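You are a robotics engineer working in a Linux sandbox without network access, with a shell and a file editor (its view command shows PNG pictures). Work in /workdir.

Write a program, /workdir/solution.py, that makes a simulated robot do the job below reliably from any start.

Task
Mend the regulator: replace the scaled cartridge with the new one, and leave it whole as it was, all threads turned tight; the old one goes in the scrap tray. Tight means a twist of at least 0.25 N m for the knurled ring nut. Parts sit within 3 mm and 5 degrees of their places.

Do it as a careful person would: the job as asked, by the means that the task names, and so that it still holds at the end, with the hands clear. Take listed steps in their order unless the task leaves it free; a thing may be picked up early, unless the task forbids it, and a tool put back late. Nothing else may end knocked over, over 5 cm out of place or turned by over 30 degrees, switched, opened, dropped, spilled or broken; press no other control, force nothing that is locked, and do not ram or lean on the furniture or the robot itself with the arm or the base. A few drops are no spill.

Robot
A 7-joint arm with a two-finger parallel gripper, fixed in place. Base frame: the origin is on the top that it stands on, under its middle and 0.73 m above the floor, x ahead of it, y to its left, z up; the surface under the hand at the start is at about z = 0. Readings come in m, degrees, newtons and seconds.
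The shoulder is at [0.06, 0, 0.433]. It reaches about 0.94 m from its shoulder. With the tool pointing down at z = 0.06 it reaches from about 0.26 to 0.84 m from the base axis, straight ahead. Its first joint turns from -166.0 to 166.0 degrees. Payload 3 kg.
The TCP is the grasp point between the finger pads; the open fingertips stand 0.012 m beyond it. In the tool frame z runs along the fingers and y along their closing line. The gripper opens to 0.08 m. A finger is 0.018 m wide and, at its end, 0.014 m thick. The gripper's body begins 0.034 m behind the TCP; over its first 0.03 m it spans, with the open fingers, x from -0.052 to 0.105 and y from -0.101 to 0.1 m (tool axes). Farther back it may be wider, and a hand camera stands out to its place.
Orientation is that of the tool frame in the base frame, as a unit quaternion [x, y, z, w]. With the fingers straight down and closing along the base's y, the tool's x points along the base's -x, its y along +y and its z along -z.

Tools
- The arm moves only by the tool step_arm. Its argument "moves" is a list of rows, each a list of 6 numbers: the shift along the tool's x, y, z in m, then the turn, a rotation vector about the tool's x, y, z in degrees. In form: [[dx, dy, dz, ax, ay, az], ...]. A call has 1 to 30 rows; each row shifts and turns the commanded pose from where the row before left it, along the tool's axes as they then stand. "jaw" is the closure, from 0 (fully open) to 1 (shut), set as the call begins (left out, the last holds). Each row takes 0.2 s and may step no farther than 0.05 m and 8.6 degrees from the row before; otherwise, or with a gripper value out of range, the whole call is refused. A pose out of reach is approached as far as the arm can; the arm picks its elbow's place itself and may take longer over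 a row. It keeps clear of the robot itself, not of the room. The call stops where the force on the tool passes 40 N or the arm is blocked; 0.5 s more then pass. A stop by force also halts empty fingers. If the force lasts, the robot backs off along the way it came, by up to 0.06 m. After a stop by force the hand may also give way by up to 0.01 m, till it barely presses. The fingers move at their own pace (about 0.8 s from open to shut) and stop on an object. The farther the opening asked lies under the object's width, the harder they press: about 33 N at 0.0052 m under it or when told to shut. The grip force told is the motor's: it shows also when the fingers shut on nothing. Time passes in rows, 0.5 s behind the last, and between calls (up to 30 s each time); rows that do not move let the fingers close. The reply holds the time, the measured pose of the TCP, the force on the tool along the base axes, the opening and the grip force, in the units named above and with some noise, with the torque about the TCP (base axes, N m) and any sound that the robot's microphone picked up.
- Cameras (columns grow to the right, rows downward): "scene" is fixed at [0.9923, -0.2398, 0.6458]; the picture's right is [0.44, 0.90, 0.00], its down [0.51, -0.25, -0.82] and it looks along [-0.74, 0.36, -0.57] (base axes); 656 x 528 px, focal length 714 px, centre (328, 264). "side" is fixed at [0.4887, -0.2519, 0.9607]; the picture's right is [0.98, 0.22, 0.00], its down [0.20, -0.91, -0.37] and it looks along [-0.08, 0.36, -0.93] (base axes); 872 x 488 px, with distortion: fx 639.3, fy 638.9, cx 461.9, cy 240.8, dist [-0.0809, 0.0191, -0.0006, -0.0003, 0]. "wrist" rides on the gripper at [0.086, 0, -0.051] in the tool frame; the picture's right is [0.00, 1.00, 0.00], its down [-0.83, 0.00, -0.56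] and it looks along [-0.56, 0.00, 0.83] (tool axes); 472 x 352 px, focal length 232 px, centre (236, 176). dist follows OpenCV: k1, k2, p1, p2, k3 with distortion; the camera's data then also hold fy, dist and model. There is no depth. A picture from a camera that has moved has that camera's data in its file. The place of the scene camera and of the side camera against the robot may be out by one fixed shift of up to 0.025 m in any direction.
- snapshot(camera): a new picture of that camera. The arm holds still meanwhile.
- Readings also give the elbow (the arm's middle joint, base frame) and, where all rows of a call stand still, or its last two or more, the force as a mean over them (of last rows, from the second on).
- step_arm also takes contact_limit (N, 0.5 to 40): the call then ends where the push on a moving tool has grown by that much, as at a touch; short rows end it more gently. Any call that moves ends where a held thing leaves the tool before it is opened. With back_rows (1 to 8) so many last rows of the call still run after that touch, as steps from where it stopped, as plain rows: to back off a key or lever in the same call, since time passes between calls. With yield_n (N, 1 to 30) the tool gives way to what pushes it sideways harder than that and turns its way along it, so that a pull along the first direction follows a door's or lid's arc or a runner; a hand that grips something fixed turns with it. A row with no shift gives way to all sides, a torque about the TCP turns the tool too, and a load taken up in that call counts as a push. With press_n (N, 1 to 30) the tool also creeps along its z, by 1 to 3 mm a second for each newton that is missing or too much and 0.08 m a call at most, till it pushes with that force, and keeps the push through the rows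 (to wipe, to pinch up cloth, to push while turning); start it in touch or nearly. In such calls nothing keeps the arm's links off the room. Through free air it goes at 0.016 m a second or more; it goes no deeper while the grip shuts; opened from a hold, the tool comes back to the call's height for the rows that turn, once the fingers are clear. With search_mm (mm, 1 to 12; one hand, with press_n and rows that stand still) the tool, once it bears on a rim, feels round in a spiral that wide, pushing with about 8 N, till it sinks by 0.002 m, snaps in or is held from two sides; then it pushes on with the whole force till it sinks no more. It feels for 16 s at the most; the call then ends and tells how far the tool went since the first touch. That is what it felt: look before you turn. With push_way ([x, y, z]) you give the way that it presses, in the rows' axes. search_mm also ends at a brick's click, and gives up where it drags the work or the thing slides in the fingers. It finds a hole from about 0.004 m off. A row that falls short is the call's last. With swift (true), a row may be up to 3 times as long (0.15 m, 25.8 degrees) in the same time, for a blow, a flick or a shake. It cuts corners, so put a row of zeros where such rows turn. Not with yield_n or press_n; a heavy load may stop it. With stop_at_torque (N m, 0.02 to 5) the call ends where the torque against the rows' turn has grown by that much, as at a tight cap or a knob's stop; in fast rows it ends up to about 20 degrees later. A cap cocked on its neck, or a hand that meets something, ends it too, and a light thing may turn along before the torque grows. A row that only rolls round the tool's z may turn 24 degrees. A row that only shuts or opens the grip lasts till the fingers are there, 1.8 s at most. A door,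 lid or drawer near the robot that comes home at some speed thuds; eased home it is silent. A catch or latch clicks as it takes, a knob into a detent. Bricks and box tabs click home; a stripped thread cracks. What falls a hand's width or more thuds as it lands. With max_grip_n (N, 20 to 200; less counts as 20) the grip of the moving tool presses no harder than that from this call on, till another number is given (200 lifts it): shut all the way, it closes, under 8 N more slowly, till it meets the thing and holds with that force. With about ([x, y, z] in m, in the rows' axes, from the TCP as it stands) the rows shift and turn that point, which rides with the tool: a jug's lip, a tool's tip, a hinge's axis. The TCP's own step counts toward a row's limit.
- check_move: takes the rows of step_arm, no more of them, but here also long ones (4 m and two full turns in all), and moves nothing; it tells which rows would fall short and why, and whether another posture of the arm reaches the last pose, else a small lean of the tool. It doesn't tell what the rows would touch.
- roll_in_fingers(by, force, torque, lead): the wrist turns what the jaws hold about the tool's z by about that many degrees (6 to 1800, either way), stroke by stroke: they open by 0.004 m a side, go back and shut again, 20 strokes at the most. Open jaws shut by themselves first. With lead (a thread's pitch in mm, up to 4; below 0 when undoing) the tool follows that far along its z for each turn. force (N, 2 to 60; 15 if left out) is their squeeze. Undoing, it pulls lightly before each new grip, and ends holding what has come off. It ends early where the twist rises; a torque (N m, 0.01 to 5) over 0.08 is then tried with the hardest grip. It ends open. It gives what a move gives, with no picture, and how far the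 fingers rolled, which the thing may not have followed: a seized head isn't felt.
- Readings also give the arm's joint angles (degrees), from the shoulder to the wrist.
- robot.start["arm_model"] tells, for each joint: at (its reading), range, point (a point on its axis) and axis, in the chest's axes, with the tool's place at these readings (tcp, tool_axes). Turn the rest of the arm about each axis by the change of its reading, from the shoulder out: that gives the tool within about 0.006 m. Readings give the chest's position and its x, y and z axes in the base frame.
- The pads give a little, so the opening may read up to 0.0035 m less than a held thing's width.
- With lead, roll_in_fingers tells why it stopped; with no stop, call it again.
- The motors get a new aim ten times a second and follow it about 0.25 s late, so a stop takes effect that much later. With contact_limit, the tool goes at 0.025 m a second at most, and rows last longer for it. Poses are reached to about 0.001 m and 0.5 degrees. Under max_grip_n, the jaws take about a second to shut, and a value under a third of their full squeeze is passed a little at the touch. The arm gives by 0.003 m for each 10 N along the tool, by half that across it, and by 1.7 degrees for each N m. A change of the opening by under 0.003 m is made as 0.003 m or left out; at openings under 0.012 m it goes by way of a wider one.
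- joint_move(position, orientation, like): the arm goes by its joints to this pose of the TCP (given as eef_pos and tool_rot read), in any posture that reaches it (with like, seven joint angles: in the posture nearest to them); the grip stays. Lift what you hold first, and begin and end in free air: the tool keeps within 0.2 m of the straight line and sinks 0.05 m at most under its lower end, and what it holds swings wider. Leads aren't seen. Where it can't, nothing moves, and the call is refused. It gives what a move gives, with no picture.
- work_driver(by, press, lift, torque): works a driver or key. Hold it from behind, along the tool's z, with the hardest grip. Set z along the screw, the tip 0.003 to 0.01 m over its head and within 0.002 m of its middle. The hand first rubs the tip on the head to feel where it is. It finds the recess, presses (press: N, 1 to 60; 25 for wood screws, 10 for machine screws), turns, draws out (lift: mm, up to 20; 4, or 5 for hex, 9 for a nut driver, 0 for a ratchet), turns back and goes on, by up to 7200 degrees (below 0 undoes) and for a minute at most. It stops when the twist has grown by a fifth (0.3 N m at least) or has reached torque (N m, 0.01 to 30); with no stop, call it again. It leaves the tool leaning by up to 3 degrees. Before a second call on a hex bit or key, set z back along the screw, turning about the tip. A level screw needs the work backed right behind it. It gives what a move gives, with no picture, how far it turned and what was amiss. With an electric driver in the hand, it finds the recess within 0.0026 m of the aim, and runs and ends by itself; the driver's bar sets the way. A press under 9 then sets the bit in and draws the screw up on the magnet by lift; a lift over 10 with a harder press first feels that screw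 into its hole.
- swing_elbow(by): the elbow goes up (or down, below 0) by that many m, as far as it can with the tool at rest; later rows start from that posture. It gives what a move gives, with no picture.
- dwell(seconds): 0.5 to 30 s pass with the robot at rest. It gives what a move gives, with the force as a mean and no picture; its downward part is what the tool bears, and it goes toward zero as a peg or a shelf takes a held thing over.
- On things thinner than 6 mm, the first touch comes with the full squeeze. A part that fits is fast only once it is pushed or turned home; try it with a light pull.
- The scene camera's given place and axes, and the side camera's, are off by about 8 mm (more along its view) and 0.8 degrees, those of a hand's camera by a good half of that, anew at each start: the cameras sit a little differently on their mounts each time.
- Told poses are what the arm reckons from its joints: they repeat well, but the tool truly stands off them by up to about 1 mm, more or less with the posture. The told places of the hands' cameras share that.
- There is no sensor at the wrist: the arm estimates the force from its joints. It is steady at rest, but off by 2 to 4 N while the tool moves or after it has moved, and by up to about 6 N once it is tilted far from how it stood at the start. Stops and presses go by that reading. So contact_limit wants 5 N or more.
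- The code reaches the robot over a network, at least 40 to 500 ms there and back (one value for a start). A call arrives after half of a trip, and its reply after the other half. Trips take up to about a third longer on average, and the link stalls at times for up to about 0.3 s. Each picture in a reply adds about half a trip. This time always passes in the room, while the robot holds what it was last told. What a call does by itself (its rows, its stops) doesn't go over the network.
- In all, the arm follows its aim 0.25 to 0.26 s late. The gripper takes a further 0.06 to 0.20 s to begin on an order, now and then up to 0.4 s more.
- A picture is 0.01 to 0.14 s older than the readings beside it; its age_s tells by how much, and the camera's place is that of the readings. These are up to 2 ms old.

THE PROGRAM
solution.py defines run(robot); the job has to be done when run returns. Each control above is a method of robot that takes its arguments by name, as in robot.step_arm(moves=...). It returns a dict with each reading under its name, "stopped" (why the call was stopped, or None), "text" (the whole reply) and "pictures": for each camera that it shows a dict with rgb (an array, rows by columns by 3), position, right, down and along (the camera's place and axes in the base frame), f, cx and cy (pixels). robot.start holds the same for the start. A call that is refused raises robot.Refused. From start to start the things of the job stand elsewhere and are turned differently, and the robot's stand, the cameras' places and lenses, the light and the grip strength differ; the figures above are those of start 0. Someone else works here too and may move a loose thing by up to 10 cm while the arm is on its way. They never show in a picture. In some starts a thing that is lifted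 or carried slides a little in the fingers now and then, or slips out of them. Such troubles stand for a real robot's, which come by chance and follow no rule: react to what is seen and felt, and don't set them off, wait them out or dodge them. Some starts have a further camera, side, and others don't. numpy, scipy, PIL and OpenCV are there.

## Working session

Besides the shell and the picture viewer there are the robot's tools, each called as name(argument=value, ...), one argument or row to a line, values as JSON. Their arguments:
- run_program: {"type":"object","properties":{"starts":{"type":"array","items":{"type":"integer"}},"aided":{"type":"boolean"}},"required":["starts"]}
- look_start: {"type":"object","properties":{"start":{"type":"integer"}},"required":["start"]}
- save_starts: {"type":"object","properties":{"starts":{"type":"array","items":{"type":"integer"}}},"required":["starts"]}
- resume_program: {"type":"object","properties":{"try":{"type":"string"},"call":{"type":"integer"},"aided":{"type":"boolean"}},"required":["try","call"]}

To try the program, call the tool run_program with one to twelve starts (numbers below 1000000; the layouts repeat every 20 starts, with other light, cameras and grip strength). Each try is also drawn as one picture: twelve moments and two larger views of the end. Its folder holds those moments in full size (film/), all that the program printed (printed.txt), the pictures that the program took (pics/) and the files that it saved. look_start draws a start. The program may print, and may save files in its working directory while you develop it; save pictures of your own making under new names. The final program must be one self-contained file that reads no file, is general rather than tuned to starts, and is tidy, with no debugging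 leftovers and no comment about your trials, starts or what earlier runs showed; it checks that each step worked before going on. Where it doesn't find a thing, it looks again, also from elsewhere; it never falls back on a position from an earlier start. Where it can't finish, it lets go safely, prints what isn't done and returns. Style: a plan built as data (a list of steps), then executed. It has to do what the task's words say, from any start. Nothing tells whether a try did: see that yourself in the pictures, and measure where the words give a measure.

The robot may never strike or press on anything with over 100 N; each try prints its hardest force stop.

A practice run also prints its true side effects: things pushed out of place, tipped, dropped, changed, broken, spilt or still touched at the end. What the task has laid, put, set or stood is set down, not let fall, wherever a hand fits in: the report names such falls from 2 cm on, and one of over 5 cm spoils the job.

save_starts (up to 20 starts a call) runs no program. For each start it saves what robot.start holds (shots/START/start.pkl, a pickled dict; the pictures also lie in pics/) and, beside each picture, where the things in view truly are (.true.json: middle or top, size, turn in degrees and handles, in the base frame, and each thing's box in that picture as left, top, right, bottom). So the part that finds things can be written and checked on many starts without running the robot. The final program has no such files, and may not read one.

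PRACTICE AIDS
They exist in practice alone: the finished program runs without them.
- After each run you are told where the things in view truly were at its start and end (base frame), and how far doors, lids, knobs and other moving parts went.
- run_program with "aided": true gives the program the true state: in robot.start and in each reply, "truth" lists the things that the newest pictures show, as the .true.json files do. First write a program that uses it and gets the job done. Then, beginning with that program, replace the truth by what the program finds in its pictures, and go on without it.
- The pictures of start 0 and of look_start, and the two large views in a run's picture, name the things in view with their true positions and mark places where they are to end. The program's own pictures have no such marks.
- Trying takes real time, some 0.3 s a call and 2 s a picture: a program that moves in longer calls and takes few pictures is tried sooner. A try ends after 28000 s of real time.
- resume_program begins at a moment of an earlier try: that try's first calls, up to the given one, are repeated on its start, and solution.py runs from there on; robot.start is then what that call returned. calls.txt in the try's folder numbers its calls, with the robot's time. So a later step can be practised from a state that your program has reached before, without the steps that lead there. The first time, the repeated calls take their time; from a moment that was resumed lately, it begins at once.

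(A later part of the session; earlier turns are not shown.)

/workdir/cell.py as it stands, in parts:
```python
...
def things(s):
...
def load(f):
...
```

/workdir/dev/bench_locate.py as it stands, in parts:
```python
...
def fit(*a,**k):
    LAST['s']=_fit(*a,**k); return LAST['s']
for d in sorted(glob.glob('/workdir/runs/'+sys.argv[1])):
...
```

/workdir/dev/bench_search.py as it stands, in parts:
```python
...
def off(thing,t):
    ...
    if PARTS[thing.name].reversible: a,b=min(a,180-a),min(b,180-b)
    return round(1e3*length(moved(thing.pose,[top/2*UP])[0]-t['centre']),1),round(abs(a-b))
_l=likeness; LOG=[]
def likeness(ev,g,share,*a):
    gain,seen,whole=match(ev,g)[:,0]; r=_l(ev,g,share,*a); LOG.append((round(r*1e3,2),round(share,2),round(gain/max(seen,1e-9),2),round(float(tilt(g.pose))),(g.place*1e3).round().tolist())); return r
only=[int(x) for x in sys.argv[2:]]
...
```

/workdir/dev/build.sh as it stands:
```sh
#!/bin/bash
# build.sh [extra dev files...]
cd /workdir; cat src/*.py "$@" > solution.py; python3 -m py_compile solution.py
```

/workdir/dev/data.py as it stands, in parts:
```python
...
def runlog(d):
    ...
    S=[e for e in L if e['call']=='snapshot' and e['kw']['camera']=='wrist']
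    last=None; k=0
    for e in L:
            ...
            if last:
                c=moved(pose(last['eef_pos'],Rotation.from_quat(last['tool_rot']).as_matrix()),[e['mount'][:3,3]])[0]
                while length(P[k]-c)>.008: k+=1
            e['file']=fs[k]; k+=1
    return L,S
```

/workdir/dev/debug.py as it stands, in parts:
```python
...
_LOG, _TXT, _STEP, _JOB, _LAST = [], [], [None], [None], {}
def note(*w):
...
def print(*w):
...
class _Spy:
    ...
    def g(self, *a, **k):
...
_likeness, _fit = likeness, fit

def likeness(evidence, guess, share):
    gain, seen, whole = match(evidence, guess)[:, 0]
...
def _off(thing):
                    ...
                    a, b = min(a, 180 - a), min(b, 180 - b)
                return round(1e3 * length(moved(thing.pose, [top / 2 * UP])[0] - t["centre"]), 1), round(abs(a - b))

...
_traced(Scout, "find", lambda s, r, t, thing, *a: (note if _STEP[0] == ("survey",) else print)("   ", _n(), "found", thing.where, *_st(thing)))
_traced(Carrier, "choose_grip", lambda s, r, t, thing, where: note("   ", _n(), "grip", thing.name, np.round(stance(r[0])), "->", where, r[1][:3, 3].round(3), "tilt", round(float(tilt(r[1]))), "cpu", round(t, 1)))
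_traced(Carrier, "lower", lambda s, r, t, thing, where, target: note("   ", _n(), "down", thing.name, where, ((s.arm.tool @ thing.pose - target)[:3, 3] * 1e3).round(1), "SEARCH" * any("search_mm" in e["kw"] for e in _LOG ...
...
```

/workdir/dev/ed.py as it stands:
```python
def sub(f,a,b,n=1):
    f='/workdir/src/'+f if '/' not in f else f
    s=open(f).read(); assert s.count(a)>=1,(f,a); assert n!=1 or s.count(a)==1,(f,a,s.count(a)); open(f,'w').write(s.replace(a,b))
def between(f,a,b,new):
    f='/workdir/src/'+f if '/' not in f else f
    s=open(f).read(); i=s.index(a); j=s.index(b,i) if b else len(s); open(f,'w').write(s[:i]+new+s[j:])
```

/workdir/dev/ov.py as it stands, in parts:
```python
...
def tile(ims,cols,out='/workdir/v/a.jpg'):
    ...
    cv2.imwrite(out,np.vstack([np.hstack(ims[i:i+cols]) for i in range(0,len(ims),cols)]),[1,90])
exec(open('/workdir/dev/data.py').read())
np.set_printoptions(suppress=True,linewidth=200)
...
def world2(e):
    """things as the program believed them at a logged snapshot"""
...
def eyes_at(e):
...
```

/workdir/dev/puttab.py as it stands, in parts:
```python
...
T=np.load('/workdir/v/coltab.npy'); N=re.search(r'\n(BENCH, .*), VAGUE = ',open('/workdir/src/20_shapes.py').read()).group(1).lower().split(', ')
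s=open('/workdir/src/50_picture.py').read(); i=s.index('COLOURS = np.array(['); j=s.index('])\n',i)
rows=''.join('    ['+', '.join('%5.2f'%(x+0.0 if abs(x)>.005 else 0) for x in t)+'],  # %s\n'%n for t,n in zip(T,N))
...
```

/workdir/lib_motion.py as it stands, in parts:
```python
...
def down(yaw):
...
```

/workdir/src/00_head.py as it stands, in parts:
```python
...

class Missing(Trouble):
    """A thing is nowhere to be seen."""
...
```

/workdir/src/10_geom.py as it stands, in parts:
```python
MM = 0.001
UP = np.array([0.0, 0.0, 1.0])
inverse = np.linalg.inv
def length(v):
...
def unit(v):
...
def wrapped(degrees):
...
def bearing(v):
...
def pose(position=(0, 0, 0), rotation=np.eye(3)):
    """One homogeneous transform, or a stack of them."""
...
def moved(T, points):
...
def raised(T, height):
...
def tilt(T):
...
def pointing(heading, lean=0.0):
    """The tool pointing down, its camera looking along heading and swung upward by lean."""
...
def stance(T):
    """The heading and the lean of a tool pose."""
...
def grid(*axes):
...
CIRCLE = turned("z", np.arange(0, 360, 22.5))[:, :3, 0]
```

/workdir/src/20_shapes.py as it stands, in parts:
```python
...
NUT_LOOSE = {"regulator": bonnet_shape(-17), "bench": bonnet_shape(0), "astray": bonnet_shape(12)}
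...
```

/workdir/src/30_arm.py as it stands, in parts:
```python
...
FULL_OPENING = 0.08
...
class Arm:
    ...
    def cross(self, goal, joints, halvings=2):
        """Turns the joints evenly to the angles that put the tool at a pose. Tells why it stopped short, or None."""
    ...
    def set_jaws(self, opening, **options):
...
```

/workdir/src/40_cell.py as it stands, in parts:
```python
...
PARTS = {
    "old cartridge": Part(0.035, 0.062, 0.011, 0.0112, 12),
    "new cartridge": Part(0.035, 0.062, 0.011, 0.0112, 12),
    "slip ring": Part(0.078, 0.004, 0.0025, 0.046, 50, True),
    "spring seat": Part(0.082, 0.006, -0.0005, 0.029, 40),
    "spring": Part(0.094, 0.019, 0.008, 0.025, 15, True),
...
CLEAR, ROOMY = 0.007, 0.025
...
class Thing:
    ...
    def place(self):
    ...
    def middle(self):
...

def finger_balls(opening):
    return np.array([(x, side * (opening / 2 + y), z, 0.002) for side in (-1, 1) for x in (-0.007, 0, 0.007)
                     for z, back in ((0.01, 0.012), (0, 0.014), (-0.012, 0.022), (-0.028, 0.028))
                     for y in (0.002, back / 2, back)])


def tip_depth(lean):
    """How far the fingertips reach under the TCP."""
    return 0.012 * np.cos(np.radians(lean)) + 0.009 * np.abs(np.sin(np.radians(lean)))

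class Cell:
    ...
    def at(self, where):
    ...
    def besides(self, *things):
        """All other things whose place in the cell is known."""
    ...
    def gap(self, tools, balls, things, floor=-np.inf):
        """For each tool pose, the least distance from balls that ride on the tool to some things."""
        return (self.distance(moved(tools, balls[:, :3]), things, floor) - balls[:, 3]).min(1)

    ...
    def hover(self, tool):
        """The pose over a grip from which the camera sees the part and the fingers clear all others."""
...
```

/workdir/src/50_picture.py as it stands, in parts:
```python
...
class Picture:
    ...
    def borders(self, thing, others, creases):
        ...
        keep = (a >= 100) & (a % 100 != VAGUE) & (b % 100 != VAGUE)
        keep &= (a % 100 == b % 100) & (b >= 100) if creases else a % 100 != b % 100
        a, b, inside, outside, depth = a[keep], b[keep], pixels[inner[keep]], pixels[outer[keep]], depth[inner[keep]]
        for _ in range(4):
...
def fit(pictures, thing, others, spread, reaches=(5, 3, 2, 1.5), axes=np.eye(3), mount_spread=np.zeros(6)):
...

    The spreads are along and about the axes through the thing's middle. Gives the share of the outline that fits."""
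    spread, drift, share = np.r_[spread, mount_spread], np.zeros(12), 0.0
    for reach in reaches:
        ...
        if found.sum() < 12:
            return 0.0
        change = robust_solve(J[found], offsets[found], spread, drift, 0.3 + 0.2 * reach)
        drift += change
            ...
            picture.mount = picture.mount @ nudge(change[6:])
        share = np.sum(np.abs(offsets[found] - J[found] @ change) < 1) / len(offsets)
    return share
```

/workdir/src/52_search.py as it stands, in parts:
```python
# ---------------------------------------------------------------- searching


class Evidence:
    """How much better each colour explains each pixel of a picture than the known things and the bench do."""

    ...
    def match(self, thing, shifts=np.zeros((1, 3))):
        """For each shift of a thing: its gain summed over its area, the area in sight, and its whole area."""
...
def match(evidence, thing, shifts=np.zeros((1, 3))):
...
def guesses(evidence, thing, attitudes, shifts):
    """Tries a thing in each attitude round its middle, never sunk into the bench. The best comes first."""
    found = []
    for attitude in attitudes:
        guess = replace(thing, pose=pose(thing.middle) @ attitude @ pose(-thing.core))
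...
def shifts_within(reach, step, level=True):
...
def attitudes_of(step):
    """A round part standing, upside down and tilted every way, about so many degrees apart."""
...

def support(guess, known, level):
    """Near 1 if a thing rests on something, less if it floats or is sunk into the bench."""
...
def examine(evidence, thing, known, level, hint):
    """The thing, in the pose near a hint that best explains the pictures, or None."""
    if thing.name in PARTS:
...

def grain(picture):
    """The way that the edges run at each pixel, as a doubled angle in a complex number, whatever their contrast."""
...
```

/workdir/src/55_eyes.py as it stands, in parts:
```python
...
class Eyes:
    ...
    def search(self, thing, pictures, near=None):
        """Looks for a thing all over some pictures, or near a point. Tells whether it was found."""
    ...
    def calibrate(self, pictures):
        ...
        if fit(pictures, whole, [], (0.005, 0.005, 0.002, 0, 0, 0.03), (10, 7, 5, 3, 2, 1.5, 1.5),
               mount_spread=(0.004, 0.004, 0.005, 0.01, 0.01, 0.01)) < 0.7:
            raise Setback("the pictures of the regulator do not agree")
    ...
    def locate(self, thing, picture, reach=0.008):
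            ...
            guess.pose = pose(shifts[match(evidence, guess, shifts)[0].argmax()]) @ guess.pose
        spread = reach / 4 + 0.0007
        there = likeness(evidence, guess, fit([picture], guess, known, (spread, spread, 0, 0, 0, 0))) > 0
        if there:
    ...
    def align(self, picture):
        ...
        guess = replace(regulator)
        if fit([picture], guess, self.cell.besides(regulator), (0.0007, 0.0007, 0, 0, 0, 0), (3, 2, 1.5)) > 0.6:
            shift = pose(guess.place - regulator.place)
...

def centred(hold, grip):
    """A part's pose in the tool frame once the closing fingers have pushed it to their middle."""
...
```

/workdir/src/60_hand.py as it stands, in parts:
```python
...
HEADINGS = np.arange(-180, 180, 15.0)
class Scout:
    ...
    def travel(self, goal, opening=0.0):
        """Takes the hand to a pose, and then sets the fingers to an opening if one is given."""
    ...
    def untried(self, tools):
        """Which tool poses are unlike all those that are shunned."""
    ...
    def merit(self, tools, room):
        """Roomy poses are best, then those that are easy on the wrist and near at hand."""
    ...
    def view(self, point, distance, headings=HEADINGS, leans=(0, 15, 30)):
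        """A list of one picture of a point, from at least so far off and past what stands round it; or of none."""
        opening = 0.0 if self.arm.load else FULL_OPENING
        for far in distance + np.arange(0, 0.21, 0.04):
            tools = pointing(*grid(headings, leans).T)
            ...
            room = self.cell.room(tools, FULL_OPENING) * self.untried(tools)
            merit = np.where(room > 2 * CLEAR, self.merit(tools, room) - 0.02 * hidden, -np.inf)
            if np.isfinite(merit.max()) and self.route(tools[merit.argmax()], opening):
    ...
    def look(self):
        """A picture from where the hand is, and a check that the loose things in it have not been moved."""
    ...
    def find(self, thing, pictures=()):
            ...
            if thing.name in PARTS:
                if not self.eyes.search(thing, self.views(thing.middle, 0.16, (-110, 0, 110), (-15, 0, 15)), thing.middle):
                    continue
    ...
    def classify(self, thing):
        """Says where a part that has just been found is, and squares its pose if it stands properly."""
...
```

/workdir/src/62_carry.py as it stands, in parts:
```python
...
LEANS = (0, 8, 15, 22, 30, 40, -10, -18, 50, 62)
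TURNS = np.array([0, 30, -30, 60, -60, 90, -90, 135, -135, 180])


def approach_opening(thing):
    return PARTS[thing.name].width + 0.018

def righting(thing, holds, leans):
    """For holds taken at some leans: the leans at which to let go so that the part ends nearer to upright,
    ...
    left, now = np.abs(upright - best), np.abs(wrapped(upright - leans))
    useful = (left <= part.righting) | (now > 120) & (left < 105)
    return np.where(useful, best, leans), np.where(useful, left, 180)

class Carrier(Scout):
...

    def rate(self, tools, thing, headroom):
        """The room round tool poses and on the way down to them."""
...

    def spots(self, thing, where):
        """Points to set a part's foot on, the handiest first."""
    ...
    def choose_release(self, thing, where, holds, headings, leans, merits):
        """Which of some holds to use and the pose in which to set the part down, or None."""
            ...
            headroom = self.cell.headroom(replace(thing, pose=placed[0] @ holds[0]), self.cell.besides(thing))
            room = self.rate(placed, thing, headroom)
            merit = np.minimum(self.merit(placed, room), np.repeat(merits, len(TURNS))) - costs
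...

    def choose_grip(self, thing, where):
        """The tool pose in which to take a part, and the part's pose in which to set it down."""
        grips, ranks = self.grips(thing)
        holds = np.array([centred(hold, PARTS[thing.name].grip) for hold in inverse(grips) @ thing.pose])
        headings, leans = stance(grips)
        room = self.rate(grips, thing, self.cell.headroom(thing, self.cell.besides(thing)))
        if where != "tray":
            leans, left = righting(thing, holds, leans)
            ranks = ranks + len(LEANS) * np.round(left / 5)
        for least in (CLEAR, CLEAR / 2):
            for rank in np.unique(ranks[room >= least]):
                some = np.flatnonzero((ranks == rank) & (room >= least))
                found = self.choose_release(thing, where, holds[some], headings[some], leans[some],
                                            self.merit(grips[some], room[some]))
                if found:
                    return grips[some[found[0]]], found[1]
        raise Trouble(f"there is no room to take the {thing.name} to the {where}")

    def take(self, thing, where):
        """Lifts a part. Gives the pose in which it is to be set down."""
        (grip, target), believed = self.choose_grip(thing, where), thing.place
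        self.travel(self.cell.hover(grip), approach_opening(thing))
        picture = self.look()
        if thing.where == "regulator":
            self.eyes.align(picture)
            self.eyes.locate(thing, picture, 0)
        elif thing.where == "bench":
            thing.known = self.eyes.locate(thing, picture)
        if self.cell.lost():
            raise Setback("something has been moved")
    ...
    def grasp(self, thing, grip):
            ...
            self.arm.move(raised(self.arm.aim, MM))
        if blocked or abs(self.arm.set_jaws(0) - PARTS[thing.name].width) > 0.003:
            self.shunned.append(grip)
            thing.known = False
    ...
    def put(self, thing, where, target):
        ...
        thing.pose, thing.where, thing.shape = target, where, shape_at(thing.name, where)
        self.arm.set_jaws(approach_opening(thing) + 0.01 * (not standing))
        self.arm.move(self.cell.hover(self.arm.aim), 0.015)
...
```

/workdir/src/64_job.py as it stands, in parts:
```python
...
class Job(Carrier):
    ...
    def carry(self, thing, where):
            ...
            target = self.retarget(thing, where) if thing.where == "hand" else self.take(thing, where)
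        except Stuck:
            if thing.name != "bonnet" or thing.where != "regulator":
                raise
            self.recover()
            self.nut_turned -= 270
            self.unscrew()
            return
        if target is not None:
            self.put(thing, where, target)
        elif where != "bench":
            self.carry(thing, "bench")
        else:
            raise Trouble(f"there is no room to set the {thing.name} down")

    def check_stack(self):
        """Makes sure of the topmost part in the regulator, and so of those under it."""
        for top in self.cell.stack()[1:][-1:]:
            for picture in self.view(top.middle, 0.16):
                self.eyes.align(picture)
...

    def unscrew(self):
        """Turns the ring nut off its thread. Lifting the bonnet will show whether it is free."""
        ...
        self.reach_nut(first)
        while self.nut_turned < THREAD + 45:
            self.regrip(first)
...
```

View /workdir/v/a.jpg

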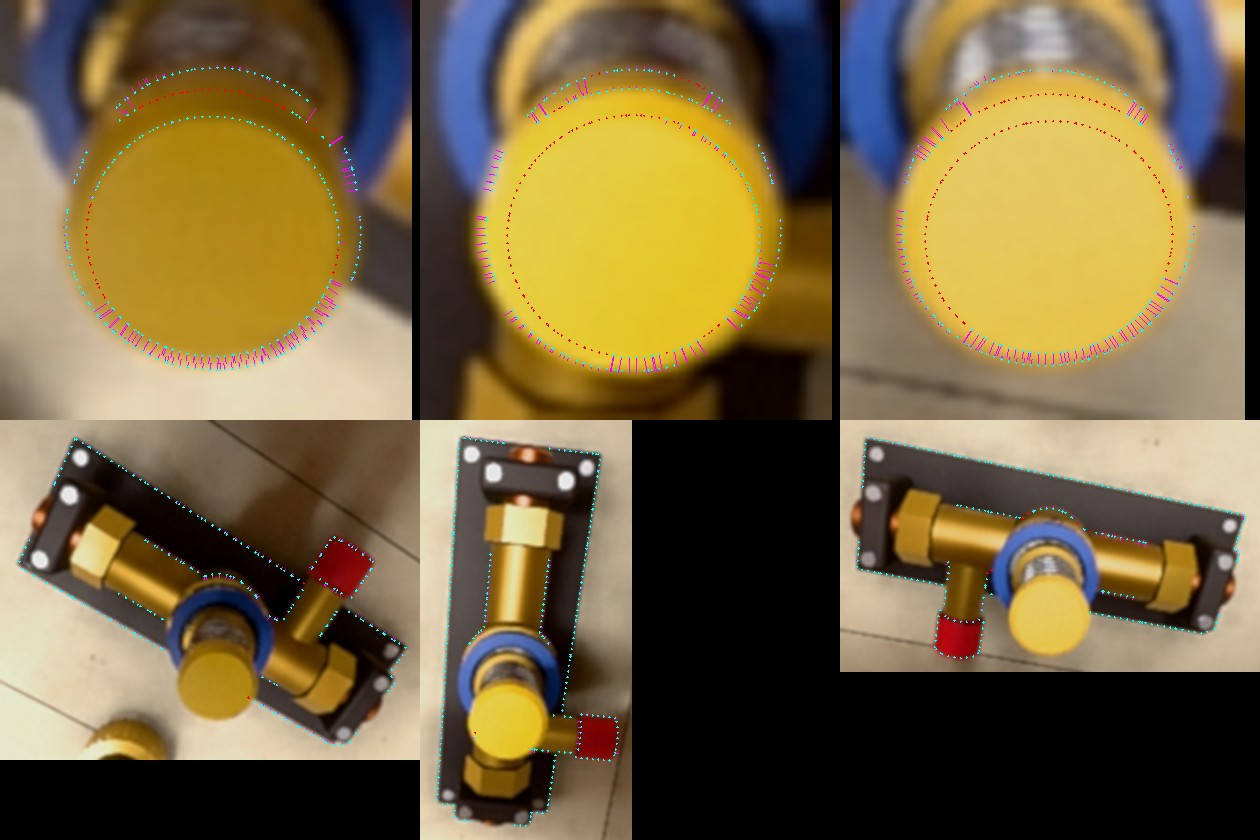

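```bash
cd /workdir && cat > /tmp/e.py <<'E'
exec(open('/workdir/dev/ed.py').read())
sub('50_picture.py',"        keep &= (a % 100 == b % 100) & (b >= 100) if creases else a % 100 != b % 100\n",
"        sharp = (b >= 100) & (np.abs(wrapped(a // 100 - b // 100)) > 60)\n        keep &= (a % 100 == b % 100) & sharp if creases else a % 100 != b % 100\n")
sub('50_picture.py',"Gives the share of the outline that fits.\"\"\"\n    spread, drift, share = np.r_[spread, mount_spread], np.zeros(12), 0.0","Tells which points of the outline fit.\"\"\"\n    spread, drift, fits = np.r_[spread, mount_spread], np.zeros(12), None")
sub('50_picture.py',"            return 0.0\n","            return np.zeros(1, bool)\n")
sub('50_picture.py',"        share = np.sum(np.abs(offsets[found] - J[found] @ change) < 1) / len(offsets)\n    return share","        fits = np.abs(offsets - J @ change) < 1\n    return fits")
between('52_search.py',"def likeness(","def support(",'''def likeness(evidence, guess, fits, expected=False):
    """How well a guess explains the pictures, given which points of its outline fit; 0 if it does not convince.

    Colours tell little before a background like them, so a good outline will do for a thing where it is expected."""
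    (gain, seen, whole), share = match(evidence, guess)[:, 0], fits.mean()
    gain += 3 * (share - 0.5) * seen * expected
    return gain * (share - 0.4) * len(fits) if share > 0.5 and gain > 0.3 * seen and seen > 0.3 * whole else 0


''')
sub('55_eyes.py',"mount_spread=(0.004, 0.004, 0.005, 0.01, 0.01, 0.01)) < 0.7","mount_spread=(0.004, 0.004, 0.005, 0.01, 0.01, 0.01)).mean() < 0.7")
sub('55_eyes.py',"(3, 2, 1.5)) > 0.6","(3, 2, 1.5)).mean() > 0.6")
sub('55_eyes.py',"(spread, spread, 0, 0, 0, 0))) > 0","(spread, spread, 0, 0, 0, 0)), True) > 0")
sub('60_hand.py',"self.merit(tools, room) - 0.02 * hidden, -np.inf)","self.merit(tools, room) - 0.02 * hidden - 0.004 * ranks, -np.inf)")
sub('60_hand.py',"        opening = 0.0 if self.arm.load else FULL_OPENING\n","        opening, ranks = 0.0 if self.arm.load else FULL_OPENING, np.tile(np.arange(len(leans)), len(headings))\n")
sub('64_job.py',"self.view(top.middle, 0.16):","self.view(top.middle, 0.16, leans=(0, -15, 15)):")
sub('60_hand.py',"(-110, 0, 110), (-15, 0, 15))","(-110, 0, 110), (0, -15, 15))")
f='/workdir/dev/debug.py'
between(f,"def likeness(evidence, guess, share):","_TRUE =",'''def likeness(evidence, guess, fits, *a):
    gain, seen, whole = match(evidence, guess)[:, 0]
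    r = _likeness(evidence, guess, fits, *a)
    if r >= _LAST.get("best", -1):
        _LAST.update(best=r, stats=np.round([fits.mean(), gain / max(seen, 1e-9), seen / max(whole, 1e-9)], 2))
    return r


def fit(*a, **k):
    r = _fit(*a, **k)
    _LAST["share"] = r.mean()
    return r


''')
sub(f,"return round(1e3 * length(moved(thing.pose, [top / 2 * UP])[0] - t[\"centre\"]), 1), round(abs(a - b))","return round(1e3 * float(length(moved(thing.pose, [top / 2 * UP])[0] - t[\"centre\"])), 1), round(abs(a - b))")
sub('/workdir/dev/bench_search.py',"round(r*1e3,2),round(share,2),round(gain/max(seen,1e-9),2)","round(float(r)*1e3,1),round(float(share.mean()),2),len(share),round(float(gain/max(seen,1e-9)),2)")
sub('/workdir/dev/bench_search.py',"round(1e3*length(moved(thing.pose,[top/2*UP])[0]-t['centre']),1)","round(1e3*float(length(moved(thing.pose,[top/2*UP])[0]-t['centre'])),1)")
sub('/workdir/dev/bench_locate.py',"LAST['s']=_fit(*a,**k); return LAST['s']","r=_fit(*a,**k); LAST['s']=r.mean(); return r")
E
python3 /tmp/e.py; export OMP_NUM_THREADS=1; (python3 dev/bench_search.py '029_start[27]' > /tmp/o1 2>&1 &) ; python3 dev/bench_search.py 029_start4; sleep 20; cat /tmp/o1
```

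```text
............/029_start4 626 spring button True (1.1, 12) true tilt 0 12
../029_start4 735 spring button True (0.8, 8) true tilt 0 13
...Traceback (most recent call last):
  File "/workdir/dev/bench_search.py", line 12, in <module>
    L,S=runlog(d); txt=open(d+'/log.txt').read()
        ~~~~~~^^^
  File "<string>", line 18, in runlog
IndexError: list index out of range
```

```bash
cd /workdir && cat > /tmp/e.py <<'E'
exec(open('/workdir/dev/ed.py').read())
between('52_search.py',"    found = []\n    for shape in NUT_LOOSE","def grain(",'''    pictures, found = [e.picture for e in evidence], []

    def weigh(guess, spread, favour):
        merit = likeness(evidence, guess, fit(pictures, guess, known, spread))
        found.append((favour * merit * support(guess, known, level), guess))

    for shape in NUT_LOOSE.values() if thing.name == "bonnet" else [thing.shape]:
        best = [replace(thing, pose=pose(hint - thing.core), shape=shape)]
        for attitudes, shifts in rounds:
            best = guesses(evidence, best[0], attitudes, shifts)[:count]
        for guess in best:
            weigh(guess, spread, 1)
        if thing.name in PARTS:
            for guess in guesses(evidence, best[0], attitudes_of(180), shifts_within(0.008, 0.002, False)):
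                weigh(guess, spread[:3] + (0, 0, 0), 1.15)
    merit, guess = max(found, key=lambda entry: entry[0])
    return guess if merit > 0 else None


''')
sub('52_search.py','"""The thing, in the pose near a hint that best explains the pictures, or None."""','"""The thing, in the pose near a hint that best explains the pictures, or None. Parts rather stand than lean."""')
sub('/workdir/dev/data.py',"while length(P[k]-c)>.008: k+=1","k+=next((j for j in range(4) if k+j<len(P) and length(P[k+j]-c)<.008),0)")
E
python3 /tmp/e.py; export OMP_NUM_THREADS=1; (python3 dev/bench_search.py '029_start[27]' > /tmp/o1 2>&1 &) ; python3 dev/bench_search.py 029_start4; sleep 30; cat /tmp/o1
```

```text
...................Traceback (most recent call last):
  File "/workdir/dev/bench_search.py", line 12, in <module>
    L,S=runlog(d); txt=open(d+'/log.txt').read()
        ~~~~~~^^^
  File "<string>", line 19, in runlog
IndexError: list index out of range
```

```bash
cd /workdir && for d in 029_start2 029_start7; do ls runs/$d/pics/*wrist.png | wc -l; grep -c snapshot runs/$d/calls.txt; ls runs/$d/pics | tail -2; done; du -sh runs/029_*
```

```text
133
132
535_wrist.json
535_wrist.png
81
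80
423_wrist.json
423_wrist.png
34M	runs/029_start2
59M	runs/029_start4
26M	runs/029_start7
```

```bash
cd /workdir && python3 - <<'E'
exec(open('/workdir/dev/ed.py').read())
sub('/workdir/dev/data.py',"k+=next((j for j in range(4) if k+j<len(P) and length(P[k+j]-c)<.008),0)","k+=next((j for j in range(1+len(fs)-k-len(S)+S_i) if length(P[k+j]-c)<.015),0)")
sub('/workdir/dev/data.py',"e['file']=fs[k]; k+=1","e['file']=fs[k]; k+=1; S_i+=1")
sub('/workdir/dev/data.py',"last=None; k=0","last=None; k=S_i=0")
E
export OMP_NUM_THREADS=1; (python3 dev/bench_search.py '029_start7' > /tmp/o1 2>&1 &) ; python3 dev/bench_search.py 029_start2; python3 dev/bench_search.py 028_start14 294 | head -4; cat /tmp/o1
```

```text
...../029_start2 317 spring seat False (106.8, 2) true tilt 180 13
../029_start2 406 spring seat False (102.9, 68) true tilt 0 12
/029_start2 416 spring seat False (106.9, 175) true tilt 0 14
.028_start14 294 spring seat True None true tilt None 10
(1047.9, 0.61, 1031, 1.98, 0, [257.0, 245.0, 1.0])
(0.0, 0.49, 884, 1.96, 180, [257.0, 245.0, 12.0])
(0.0, 0.43, 1038, 1.64, 1, [257.0, 248.0, 3.0])
......
```

```bash
cd /workdir && cat > /tmp/e.py <<'E'
exec(open('/workdir/dev/ed.py').read())
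sub('52_search.py','''        merit = likeness(evidence, guess, fit(pictures, guess, known, spread))
        found.append((favour * merit * support(guess, known, level), guess))
''','''        fit(pictures, guess, known, spread, (5, 3, 2, 2))
        fits = np.concatenate([fit([picture], replace(guess), known, SLACK, (2,)) for picture in pictures])
        found.append((favour * likeness(evidence, guess, fits) * support(guess, known, level), guess))
''')
sub('52_search.py',"# ---------------------------------------------------------------- searching\n\n","# ---------------------------------------------------------------- searching\n\nSLACK = (0.0007, 0.0007, 0, 0, 0, 0)  # how far the arm's reckoning shifts things from one picture to another\n\n")
sub('55_eyes.py',"(0.0007, 0.0007, 0, 0, 0, 0), (3, 2, 1.5)","SLACK, (3, 2, 1.5)")
sub('55_eyes.py',"spread = reach / 4 + 0.0007","spread = reach / 4 + SLACK[0]")
E
python3 /tmp/e.py; export OMP_NUM_THREADS=1; (python3 dev/bench_search.py '029_start[27]' > /tmp/o1 2>&1 &) ;  python3 dev/bench_search.py 028_start14 294 | head -4; python3 dev/bench_search.py 029_start4; cat /tmp/o1
```

```text
028_start14 294 spring seat True None true tilt None 11
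(2081.4, 0.82, 1031, 1.99, 0, [257.0, 245.0, 1.0])
(1110.0, 0.66, 883, 1.96, 180, [257.0, 245.0, 12.0])
(0.0, 0.43, 1041, 1.68, 1, [257.0, 248.0, 3.0])
......................../029_start2 317 spring seat False (106.8, 2) true tilt 180 17
../029_start2 406 spring seat False (102.9, 68) true tilt 0 14
/029_start2 416 spring seat False (106.9, 175) true tilt 0 16
...
```

```bash
cd /workdir && cat > /tmp/e.py <<'E'
exec(open('/workdir/dev/ed.py').read())
between('40_cell.py',"def finger_balls(","def tip_depth",'''def finger_balls(opening):
    """Balls that line the fingers at an opening, or at each of some openings."""
    balls = np.array([(x, side * y, z, 0.002) for side in (-1, 1) for x in (-0.007, 0, 0.007)
                      for z, back in ((0.01, 0.012), (0, 0.014), (-0.012, 0.022), (-0.028, 0.028))
                      for y in (0.002, back / 2, back)])
    return balls + np.multiply.outer(opening / 2, np.sign(balls) * (0, 1, 0, 0))


''')
sub('40_cell.py',"moved(tools, balls[:, :3]), things, floor) - balls[:, 3])","moved(tools, balls[..., :3]), things, floor) - balls[..., 3])")
between('55_eyes.py',"def centred(",None,'''def across(holds):
    """Whether the fingers close across the axis of a part that has these poses in the tool frame."""
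    return np.abs(holds[..., 1, 2]) < 0.14


def centred(hold, grip):
    """A part's pose in the tool frame once the closing fingers have pushed it to their middle."""
    if not across(hold):
        return hold
    point, axis = hold[:3, 3] + grip * hold[:3, 2], unit(hold[:3, 2] * (1, 0, 1))
    side = unit(np.cross(axis, hold[:3, 0]))
    return pose(point * (1, 0, 1) - grip * axis, np.array([np.cross(side, axis), side, axis]).T)


''')
between('62_carry.py',"def approach_opening(","def righting(",'''def span(thing, holds):
    """How wide a part is between the fingers."""
    return np.where(across(holds), PARTS[thing.name].width, 2 * np.abs(moved(holds, thing.points)[..., 1]).max(-1))


''')
sub('62_carry.py',"135, -135, 180])\n","135, -135, 180])\nWIDE, NARROW = 0.018, 0.009  # how much farther the fingers open than a part is wide\n")
sub('62_carry.py',"    useful = (left <= part.righting) | (now > 120) & (left < 105)\n","    useful = across(holds) & ((left <= part.righting) | (now > 120) & (left < 105))\n")
between('62_carry.py',"    def rate(self","    def spots(",'''    def rate(self, tools, thing, openings, headroom):
        """The room round tool poses and on the way down to them."""
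        room = self.cell.room(np.concatenate(raised(tools[None], np.array([[0], [headroom / 2], [headroom]]))),
                              np.tile(np.minimum(openings, FULL_OPENING), 3), [thing])
        return np.minimum(room.reshape(3, -1).min(0), np.where(self.untried(tools), np.inf, CLEAR / 2))

    def grips(self, thing):
        """Tool poses in which the fingers are round a part, and for each the rank of its lean."""
        part, axis = PARTS[thing.name], thing.pose[:3, 2]
        headings, ranks = grid(HEADINGS + bearing(axis) * (thing.where == "astray"), np.arange(len(LEANS))).T
        leans = np.take(LEANS, ranks.astype(int))
        tools = pointing(headings, leans)
        points = np.where(across(inverse(tools) @ thing.pose)[:, None], thing.place + part.grip * axis, thing.middle)
        sink = part.sink if tilt(thing.pose) < 30 else np.minimum(0.006, points[:, 2] - self.cell.level - 2 * MM)
        return pose(points + np.outer(tip_depth(leans) - sink, UP)) @ tools, ranks

''')
sub('62_carry.py',"room = self.rate(placed, thing, headroom)","room = self.rate(placed, thing, np.repeat(span(thing, holds) + WIDE, len(TURNS)), headroom)")
between('62_carry.py',"    def choose_grip(","        picture = self.look()\n        if thing.where == \"regulator\":",'''    def choose_grip(self, thing, where):
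        """The tool pose and the opening in which to take a part, and the part's pose in which to set it down.

        A grip that sets the part upright is best. The last resort is one askew, which only gets it out of a corner."""
        grips, ranks = self.grips(thing)
        holds = np.array([centred(hold, PARTS[thing.name].grip) for hold in inverse(grips) @ thing.pose])
        headings, leans = stance(grips)
        if where != "tray":
            leans, left = righting(thing, holds, leans)
            ranks = ranks + len(LEANS) * np.round(left / 5)
        ranks = ranks + len(LEANS) * np.round(10 * (1 - np.abs(holds[:, 1, 2]))) * ~across(holds)
        headroom, spans = self.cell.headroom(thing, self.cell.besides(thing)), span(thing, holds)
        for square, margin, least in ((True, WIDE, CLEAR), (True, WIDE, CLEAR / 2), (True, NARROW, CLEAR / 2),
                                      (False, NARROW, CLEAR), (False, NARROW, CLEAR / 2)):
            room = self.rate(grips, thing, spans + margin, headroom)
            possible = (room >= least) & (across(holds) == square) & (spans + NARROW <= FULL_OPENING)
            for rank in np.unique(ranks[possible]):
                some = np.flatnonzero(possible & (ranks == rank))
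                found = self.choose_release(thing, where, holds[some], headings[some], leans[some],
                                            self.merit(grips[some], room[some]))
                if found:
                    return grips[some[found[0]]], spans[some[found[0]]] + margin, found[1]
        raise Cramped(f"there is no room to take the {thing.name} to the {where}")

    def take(self, thing, where):
        """Lifts a part. Gives the pose in which it is to be set down."""
        (grip, opening, target), believed = self.choose_grip(thing, where), thing.place
        self.travel(self.cell.hover(grip), opening)
''')
sub('62_carry.py','''        if blocked or abs(self.arm.set_jaws(0) - PARTS[thing.name].width) > 0.003:
''','''        width, square = PARTS[thing.name].width, across(inverse(grip) @ thing.pose)
        if blocked or self.arm.set_jaws(0) < (width - 0.003 if square else 0.005) or square and self.arm.opening > width + 0.003:
''')
sub('62_carry.py',"self.arm.set_jaws(approach_opening(thing) + 0.01 * (not standing))","self.arm.set_jaws(self.arm.opening + WIDE + 0.01 * (not standing))")
sub('00_head.py','class Missing(','class Cramped(Trouble):\n    """The hand has no room at a part."""\n\n\nclass Missing(')
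between('64_job.py',"        except Stuck:","        if target is not None:",'''        except Stuck:
            if thing.name != "bonnet" or thing.where != "regulator":
                raise
            self.recover()
            self.nut_turned -= 270
            self.unscrew(ease=True)
            return
        except Cramped:
            if not self.make_room(thing):
                raise
            return
''')
sub('64_job.py',"    def check_stack(",'''    def make_room(self, thing):
        """Moves the nearest part that stands on the bench farther from a thing. Tells whether there was one."""
        neighbours = [other for other in self.cell.at("bench") if other.name in PARTS and other is not thing
                      and length(other.place - thing.place) < 0.15]
        if neighbours:
            self.blocked += list(thing.place + 0.1 * CIRCLE)
            other = min(neighbours, key=lambda other: length(other.place - thing.place))
            self.put(other, "bench", self.take(other, "bench"))
        return bool(neighbours)

    def check_stack(''')
between('64_job.py',"    def unscrew(self","        while self.nut_turned < THREAD + 45",'''    def unscrew(self, ease=False):
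        """Turns the ring nut off its thread. Lifting the bonnet will show whether it is free.

        A nut that is caught on the end of its thread is eased by turning it in a little first."""
        first, last = self.nut_window()
        self.reach_nut(last if ease else first)
        if ease:
            self.regrip(last)
            self.swing(max(first, last - 60), 6, stop_at_torque=TOO_TIGHT)
''')
sub('/workdir/dev/debug.py','''np.round(stance(r[0])), "->", where, r[1][:3, 3].round(3), "tilt", round(float(tilt(r[1])))''','''np.round(stance(r[0])), round(r[1], 3), "SKEW" * (not across(inverse(r[0]) @ thing.pose)), "->", where, r[2][:3, 3].round(3), "tilt", round(float(tilt(r[2])))''')
E
python3 /tmp/e.py; cat >> dev/ov.py <<'E'
class _Robot:
    Refused=Exception
def job_at(d,n=None):
    """a Job in the believed state at the end of a run, or at the first snapshot after call n"""
    L,S=runlog(d); e=S[-1] if n is None else [x for x in S if x['n']>=n][0]
    r=_Robot(); r.start=pickle.load(open('/workdir/shots/%d/start.pkl'%(int(d.split('start')[1])%20),'rb'))
    j=Job(r); j.arm.note(e['last']); j.arm.aim=j.arm.tool; j.cell.things=world2(e); j.eyes.mount=e['mount']
    return j,L,S,e
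E
cat > /tmp/a.py <<'E'
exec(open('/workdir/dev/ov.py').read())
import time
for d,name in (('029_start7','spring seat'),('028_start0','spring')):
    j,L,S,e=job_at('/workdir/runs/'+d); t=j.cell[name]
    j.eyes.search(t,[eyes_at(x)[2] for x in S[-3:]],t.middle); j.classify(t); t.known=True
    print(t.where,t.place.round(3),t.pose[:3,2].round(2),{n:x.place.round(3).tolist() for n,x in j.cell.things.items() if x.where=='bench' and n in PARTS})
    t0=time.time(); g,o,T=j.choose_grip(t,'bench'); print(np.round(stance(g)),g[:3,3].round(3),o,(inverse(g)@t.pose)[1,2].round(2),T[:3,3].round(3),tilt(T),time.time()-t0)
E
OMP_NUM_THREADS=1 python3 /tmp/a.py
```

```text
astray [ 0.469 -0.03   0.015] [ 0.63 -0.78 -0.  ] {'new cartridge': [0.568, 0.223, 0.001], 'spring': [0.6, -0.066, 0.001], 'spring button': [0.481, 0.175, 0.001], 'bonnet': [0.499, -0.065, 0.001]}Traceback (most recent call last):
  File "/tmp/a.py", line 7, in <module>
    t0=time.time(); g,o,T=j.choose_grip(t,'bench'); print(np.round(stance(g)),g[:3,3].round(3),o,(inverse(g)@t.pose)[1,2].round(2),T[:3,3].round(3),tilt(T),time.time()-t0)
                          ~~~~~~~~~~~~~^^^^^^^^^^^
  File "/workdir/src/62_carry.py", line 121, in choose_grip
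    raise Cramped(f"there is no room to take the {thing.name} to the {where}")
Cramped: there is no room to take the spring seat to the bench
```

```bash
cd /workdir && cat > /tmp/a.py <<'E'
exec(open('/workdir/dev/ov.py').read())
import time
for d,name in (('029_start7','spring seat'),('028_start0','spring')):
    j,L,S,e=job_at('/workdir/runs/'+d); t=j.cell[name]
    j.eyes.search(t,[eyes_at(x)[2] for x in S[-3:]],t.middle); j.classify(t); t.known=True
    print(t.where,t.place.round(3),t.pose[:3,2].round(2),{n:x.place.round(3).tolist() for n,x in j.cell.things.items() if x.where=='bench' and n in PARTS})
    for k in range(3):
      try:
        t0=time.time(); g,o,T=j.choose_grip(t,'bench'); print(np.round(stance(g)),g[:3,3].round(3),o,(inverse(g)@t.pose)[1,2].round(2),T[:3,3].round(3),tilt(T),time.time()-t0); break
      except Cramped:
        nb=min([o for o in j.cell.at('bench') if o.name in PARTS],key=lambda o:length(o.place-t.place)); j.blocked+=list(t.place+.1*CIRCLE)
        g,o,T=j.choose_grip(nb,'bench'); print('move',nb.name,np.round(stance(g)),T[:3,3].round(3),time.time()-t0); nb.pose=T
E
OMP_NUM_THREADS=1 python3 /tmp/a.py
```

```text
astray [ 0.469 -0.03   0.015] [ 0.63 -0.78 -0.  ] {'new cartridge': [0.568, 0.223, 0.001], 'spring': [0.6, -0.066, 0.001], 'spring button': [0.481, 0.175, 0.001], 'bonnet': [0.499, -0.065, 0.001]}
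move bonnet [105.  -0.] [0.661 0.154 0.001] 2.1850812435150146
[129. -18.] [ 0.473 -0.035  0.023] 0.047 -0.0 [ 0.479 -0.066  0.02 ] 10.109181461923878 0.3598172664642334
astray [ 0.595 -0.013  0.012] [0.91 0.42 0.02] {'spring button': [0.481, 0.175, 0.001], 'bonnet': [0.501, -0.064, 0.001]}
[100.  -0.] [ 0.612 -0.005  0.018] 0.04950379343421426 -0.97 [0.583 0.168 0.013] 88.69556639773717 1.3488736152648926
```

```bash
cd /workdir && dev/build.sh dev/debug.py dev/drop.py && cp -r src bak/src_031
```

```text
(no output)
```

run_program(
  starts=[10,11,12,13],
  aided=true,
)

```text
start 10: the program ran to its end; ended at 1828 s after 728 calls; force stops 0; side effects: none; picture: runs/031_start10/film.png
truly, at the start (base frame, m): new cartridge middle [0.381, 0.646, 0.039], turned 108.0 degrees; regulator bonnet middle [0.244, 0.463, 0.124], turned 45.0 degrees; knurled ring nut middle [0.244, 0.463, 0.08], turned 45.0 degrees; scrap top [0.022, 0.347, 0.004], turned 19.0 degrees; regulator leaflet middle [-0.168, 0.522, 0.133], turned 38.0 degrees; scrap tray middle [0.022, 0.347, 0.015], turned 19.0 degrees
truly, at the end (base frame, m): new cartridge middle [0.244, 0.463, 0.074], turned 153.0 degrees; regulator bonnet middle [0.244, 0.463, 0.124], turned 55.0 degrees; knurled ring nut middle [0.244, 0.463, 0.08], turned 158.0 degrees; scaled cartridge middle [0.021, 0.348, 0.043], turned 45.0 degrees; scrap top [0.022, 0.347, 0.004], turned 19.0 degrees; regulator leaflet middle [-0.168, 0.522, 0.133], turned 38.0 degrees; scrap tray middle [0.022, 0.347, 0.015], turned 19.0 degrees
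   83 DROP bonnet 0.1
   85 ('bonnet', 'bench') dropped
    99 found astray bonnet [0.71 1.09 1.  ] [243, 465, 97] tilt 3 off (0.9, 1)
    152 found astray spring button [0.9  2.18 1.  ] [138, 540, 6] tilt 45 off (1.6, 2)
    189 found bench spring button [0.94 2.05 1.  ] [401, 449, 1] tilt 0 off (0.5, 0)
   200 DROP spring 0.03
   202 ('spring', 'bench') dropped
    216 found regulator spring [0.76 1.59 1.  ] [244, 464, 95] tilt 0 off (1.3, 0)
   243 DROP spring seat 0.25
   245 ('spring seat', 'bench') dropped
    264 found bench spring seat [0.87 1.98 1.  ] [63, 524, 1] tilt 0 off (0.6, 0)
    275 found bench spring [0.74 1.42 1.  ] [131, 551, 1] tilt 0 off (1.4, 0)
   285 DROP slip ring 0.03
   287 ('slip ring', 'bench') dropped
    301 found astray slip ring [0.85 2.05 0.86] [244, 457, 81] tilt 10 off (1.6, 1)
   347 DROP new cartridge 0.0
   349 ('new cartridge', 'regulator') dropped
    363 found bench new cartridge [0.96 1.05 1.  ] [382, 646, 1] tilt 0 off (1.0, 0)
   391 DROP slip ring 0.9
   393 ('slip ring', 'regulator') dropped
    414 found bench slip ring [0.84 2.03 1.  ] [173, 482, 1] tilt 0 off (1.1, 0)
   446 DROP spring seat 0.75
   448 ('spring seat', 'regulator') dropped
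    466 found astray spring seat [0.81 1.84 0.92] [174, 503, 16] tilt 90 off (1.4, 0)
    509 found astray spring seat [0.83 2.1  1.  ] [224, 622, 15] tilt 89 off (0.8, 1)
    546 found bench spring seat [0.92 1.72 1.  ] [230, 620, 1] tilt 0 off (1.1, 0)
   578 DROP spring 0.5
   580 ('spring', 'regulator') dropped
    596 found bench spring [0.78 1.67 0.94] [188, 508, 1] tilt 0 off (1.0, 0)
   647 DROP bonnet 0.97
   649 ('bonnet', 'regulator') dropped
    663 found regulator bonnet [0.95 1.34 1.  ] [245, 464, 88] tilt 0 off (0.9, 0)
Done
   twists 0.19@-1 0.75@-22 0.73@-43 searches 0

start 11: the program ran to its end; ended at 1705 s after 889 calls; force stops 0; side effects: none; picture: runs/031_start11/film.png
truly, at the start (base frame, m): new cartridge middle [0.631, 0.105, 0.039], turned -50.0 degrees; regulator bonnet middle [0.5, 0.105, 0.124], turned 0.0 degrees; knurled ring nut middle [0.5, 0.105, 0.08], turned 0.0 degrees; scrap top [0.309, 0.212, 0.004], turned -13.0 degrees
truly, at the end (base frame, m): new cartridge middle [0.501, 0.105, 0.074], turned -57.0 degrees; regulator bonnet middle [0.501, 0.105, 0.124], turned -1.0 degrees; knurled ring nut middle [0.5, 0.105, 0.08], turned 102.0 degrees; scaled cartridge middle [0.309, 0.213, 0.043], turned -1.0 degrees; scrap top [0.31, 0.212, 0.004], turned -13.0 degrees
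   104 DROP spring button 0.25
   106 ('spring button', 'bench') dropped
    125 found bench spring button [0.97 2.51 1.  ] [467, 272, 1] tilt 0 off (0.6, 0)
   136 DROP spring 0.25
   138 ('spring', 'bench') dropped
    157 found astray spring [0.56 1.76 1.  ] [430, 184, 11] tilt 81 BAD (1.9, 9)
    194 found astray spring [0.61 1.7  1.  ] [541, 252, 12] tilt 90 off (0.7, 0)
    231 found astray spring [0.62 1.79 1.  ] [584, 247, 12] tilt 89 off (1.6, 1)
    268 found astray spring [0.54 1.59 1.  ] [532, 229, 12] tilt 88 off (0.7, 2)
    306 found astray spring [0.6  1.73 1.  ] [541, 250, 12] tilt 88 off (0.6, 2)
    343 found astray spring [0.63 1.77 1.  ] [542, 251, 13] tilt 90 off (0.9, 0)
    380 found astray spring [0.6  1.73 1.  ] [576, 236, 12] tilt 89 off (0.7, 1)
    417 found astray spring [0.61 1.73 1.  ] [547, 261, 10] tilt 85 off (1.2, 5)
   429 ('spring', 'bench') the part slipped out of the fingers
    448 found astray spring [0.55 1.62 1.  ] [562, 257, 11] tilt 86 off (1.4, 4)
    485 found bench spring [0.73 2.16 1.  ] [603, -20, 1] tilt 0 off (1.1, 0)
   496 DROP spring seat 0.25
   498 ('spring seat', 'bench') dropped
    517 found astray spring seat [0.8  2.25 0.99] [471, 243, 17] tilt 180 off (0.4, 0)
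    554 found astray spring seat [0.82 2.11 1.  ] [398, -25, 15] tilt 90 off (0.6, 0)
    591 found astray spring seat [0.82 2.02 1.  ] [566, 249, 15] tilt 89 off (0.6, 1)
   600 ('spring seat', 'bench') the hand did not get through: there is no clear way
    626 found bench spring seat [0.88 2.15 1.  ] [602, 264, 1] tilt 0 off (0.3, 0)
   637 DROP slip ring 0.1
   639 ('slip ring', 'bench') dropped
    658 found bench slip ring [0.9  2.11 1.  ] [395, -103, 1] tilt 0 off (0.2, 0)
      684 slide 22.5 new cartridge
   690 ('new cartridge', 'regulator') the part slipped out of the fingers
    704 found regulator new cartridge [0.84 1.35 0.94] [500, 104, 36] tilt 0 off (0.7, 0)
   787 DROP bonnet 0.0
   789 ('bonnet', 'regulator') dropped
    803 found bench bonnet [0.91 1.7  1.  ] [501, -15, 1] tilt 0 off (0.4, 0)
Done
   twists 0.30@-1 0.96@-22 0.65@-43 searches 0

start 12: the program ran to its end; ended at 577 s after 152 calls; force stops 0; side effects: none; picture: runs/031_start12/film.png
truly, at the start (base frame, m): new cartridge middle [0.148, -0.691, 0.039], turned 108.0 degrees; regulator bonnet middle [0.055, -0.45, 0.124], turned -90.0 degrees; knurled ring nut middle [0.055, -0.45, 0.08], turned -90.0 degrees; scrap top [0.161, -0.182, 0.004], turned -73.0 degrees
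truly, at the end (base frame, m): new cartridge middle [0.148, -0.691, 0.039], turned 108.0 degrees; slip ring middle [0.055, -0.45, 0.083], turned -92.0 degrees; spring seat middle [0.055, -0.45, 0.091], turned -91.0 degrees; steel spring middle [0.045, -0.45, 0.118], turned -90.0 degrees; spring button middle [0.032, -0.451, 0.137], turned -89.0 degrees; regulator bonnet middle [-0.058, -0.461, 0.036], turned -92.0 degrees; knurled ring nut middle [-0.053, -0.462, 0.017], turned 157.0 degrees; scaled cartridge middle [0.055, -0.45, 0.074], turned -90.0 degrees; scrap top [0.161, -0.182, 0.004], turned -73.0 degrees; regulator leaflet middle [0.382, -0.272, 0.133], turned -90.0 degrees; scrap tray middle [0.161, -0.182, 0.015], turned -73.0 degrees
   83 DROP bonnet 0.1
   85 ('bonnet', 'bench') dropped
Stopped: the bonnet is nowhere to be seen.
Not done: move bonnet bench; move spring button be
   twists searches 0

start 13: the program ran to its end; ended at 687 s after 325 calls; force stops 0; side effects: none; picture: runs/031_start13/film.png
truly, at the start (base frame, m): new cartridge middle [0.672, 0.013, 0.039], turned 160.0 degrees; regulator bonnet middle [0.5, 0.055, 0.124], turned 0.0 degrees; knurled ring nut middle [0.5, 0.055, 0.08], turned 0.0 degrees; scrap top [0.313, 0.165, 0.004], turned 24.0 degrees; regulator leaflet middle [0.288, 0.392, 0.133], turned 7.0 degrees; scrap tray middle [0.313, 0.165, 0.015], turned 24.0 degrees
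truly, at the end (base frame, m): new cartridge middle [0.481, -0.125, 0.039], turned 160.0 degrees; slip ring middle [0.5, 0.055, 0.083], turned 0.0 degrees; spring seat middle [0.531, 0.022, 0.015], turned 38.0 degrees; steel spring middle [0.603, 0.18, 0.02], turned -119.0 degrees; spring button middle [0.48, 0.175, 0.009], turned 14.0 degrees; regulator bonnet middle [0.401, -0.065, 0.037], turned 1.0 degrees; knurled ring nut middle [0.401, -0.065, 0.017], turned -179.0 degrees; scrap top [0.313, 0.165, 0.004], turned 24.0 degrees; scrap tray middle [0.313, 0.165, 0.015], turned 24.0 degrees; burner jacket middle [0.193, -0.325, 0.047], turned 90.0 degrees; flame spreader middle [0.278, -0.4, 0.014], turned 90.0 degrees; outer flame tube middle [0.273, -0.487, 0.042], turned 90.0 degrees
   83 DROP bonnet 0.03
   85 ('bonnet', 'bench') dropped
    99 found regulator bonnet [0.88 1.13 1.  ] [499, 55, 87] tilt 0 off (0.4, 0)
   109 ('bonnet', 'bench') the bonnet does not come away
   185 DROP spring 0.5
   187 ('spring', 'bench') dropped
    206 found astray spring [0.69 1.06 1.  ] [714, 114, 12] tilt 89 off (0.5, 1)
    222 found bench spring button [0.93 2.24 1.  ] [480, 175, 0] tilt 0 off (0.7, 0)
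    254 found bench spring [0.79 1.54 1.  ] [603, 179, 0] tilt 0 off (1.1, 0)
   264 DROP spring seat 0.25
   266 ('spring seat', 'bench') dropped
    285 found astray spring seat [0.66 1.24 0.9 ] [531, 22, 24] tilt 180 off (0.2, 0)
Stopped: there is no room to take the spring seat to the bench.
Not done: move spring seat bench; move slip ring b
   twists searches 0
```

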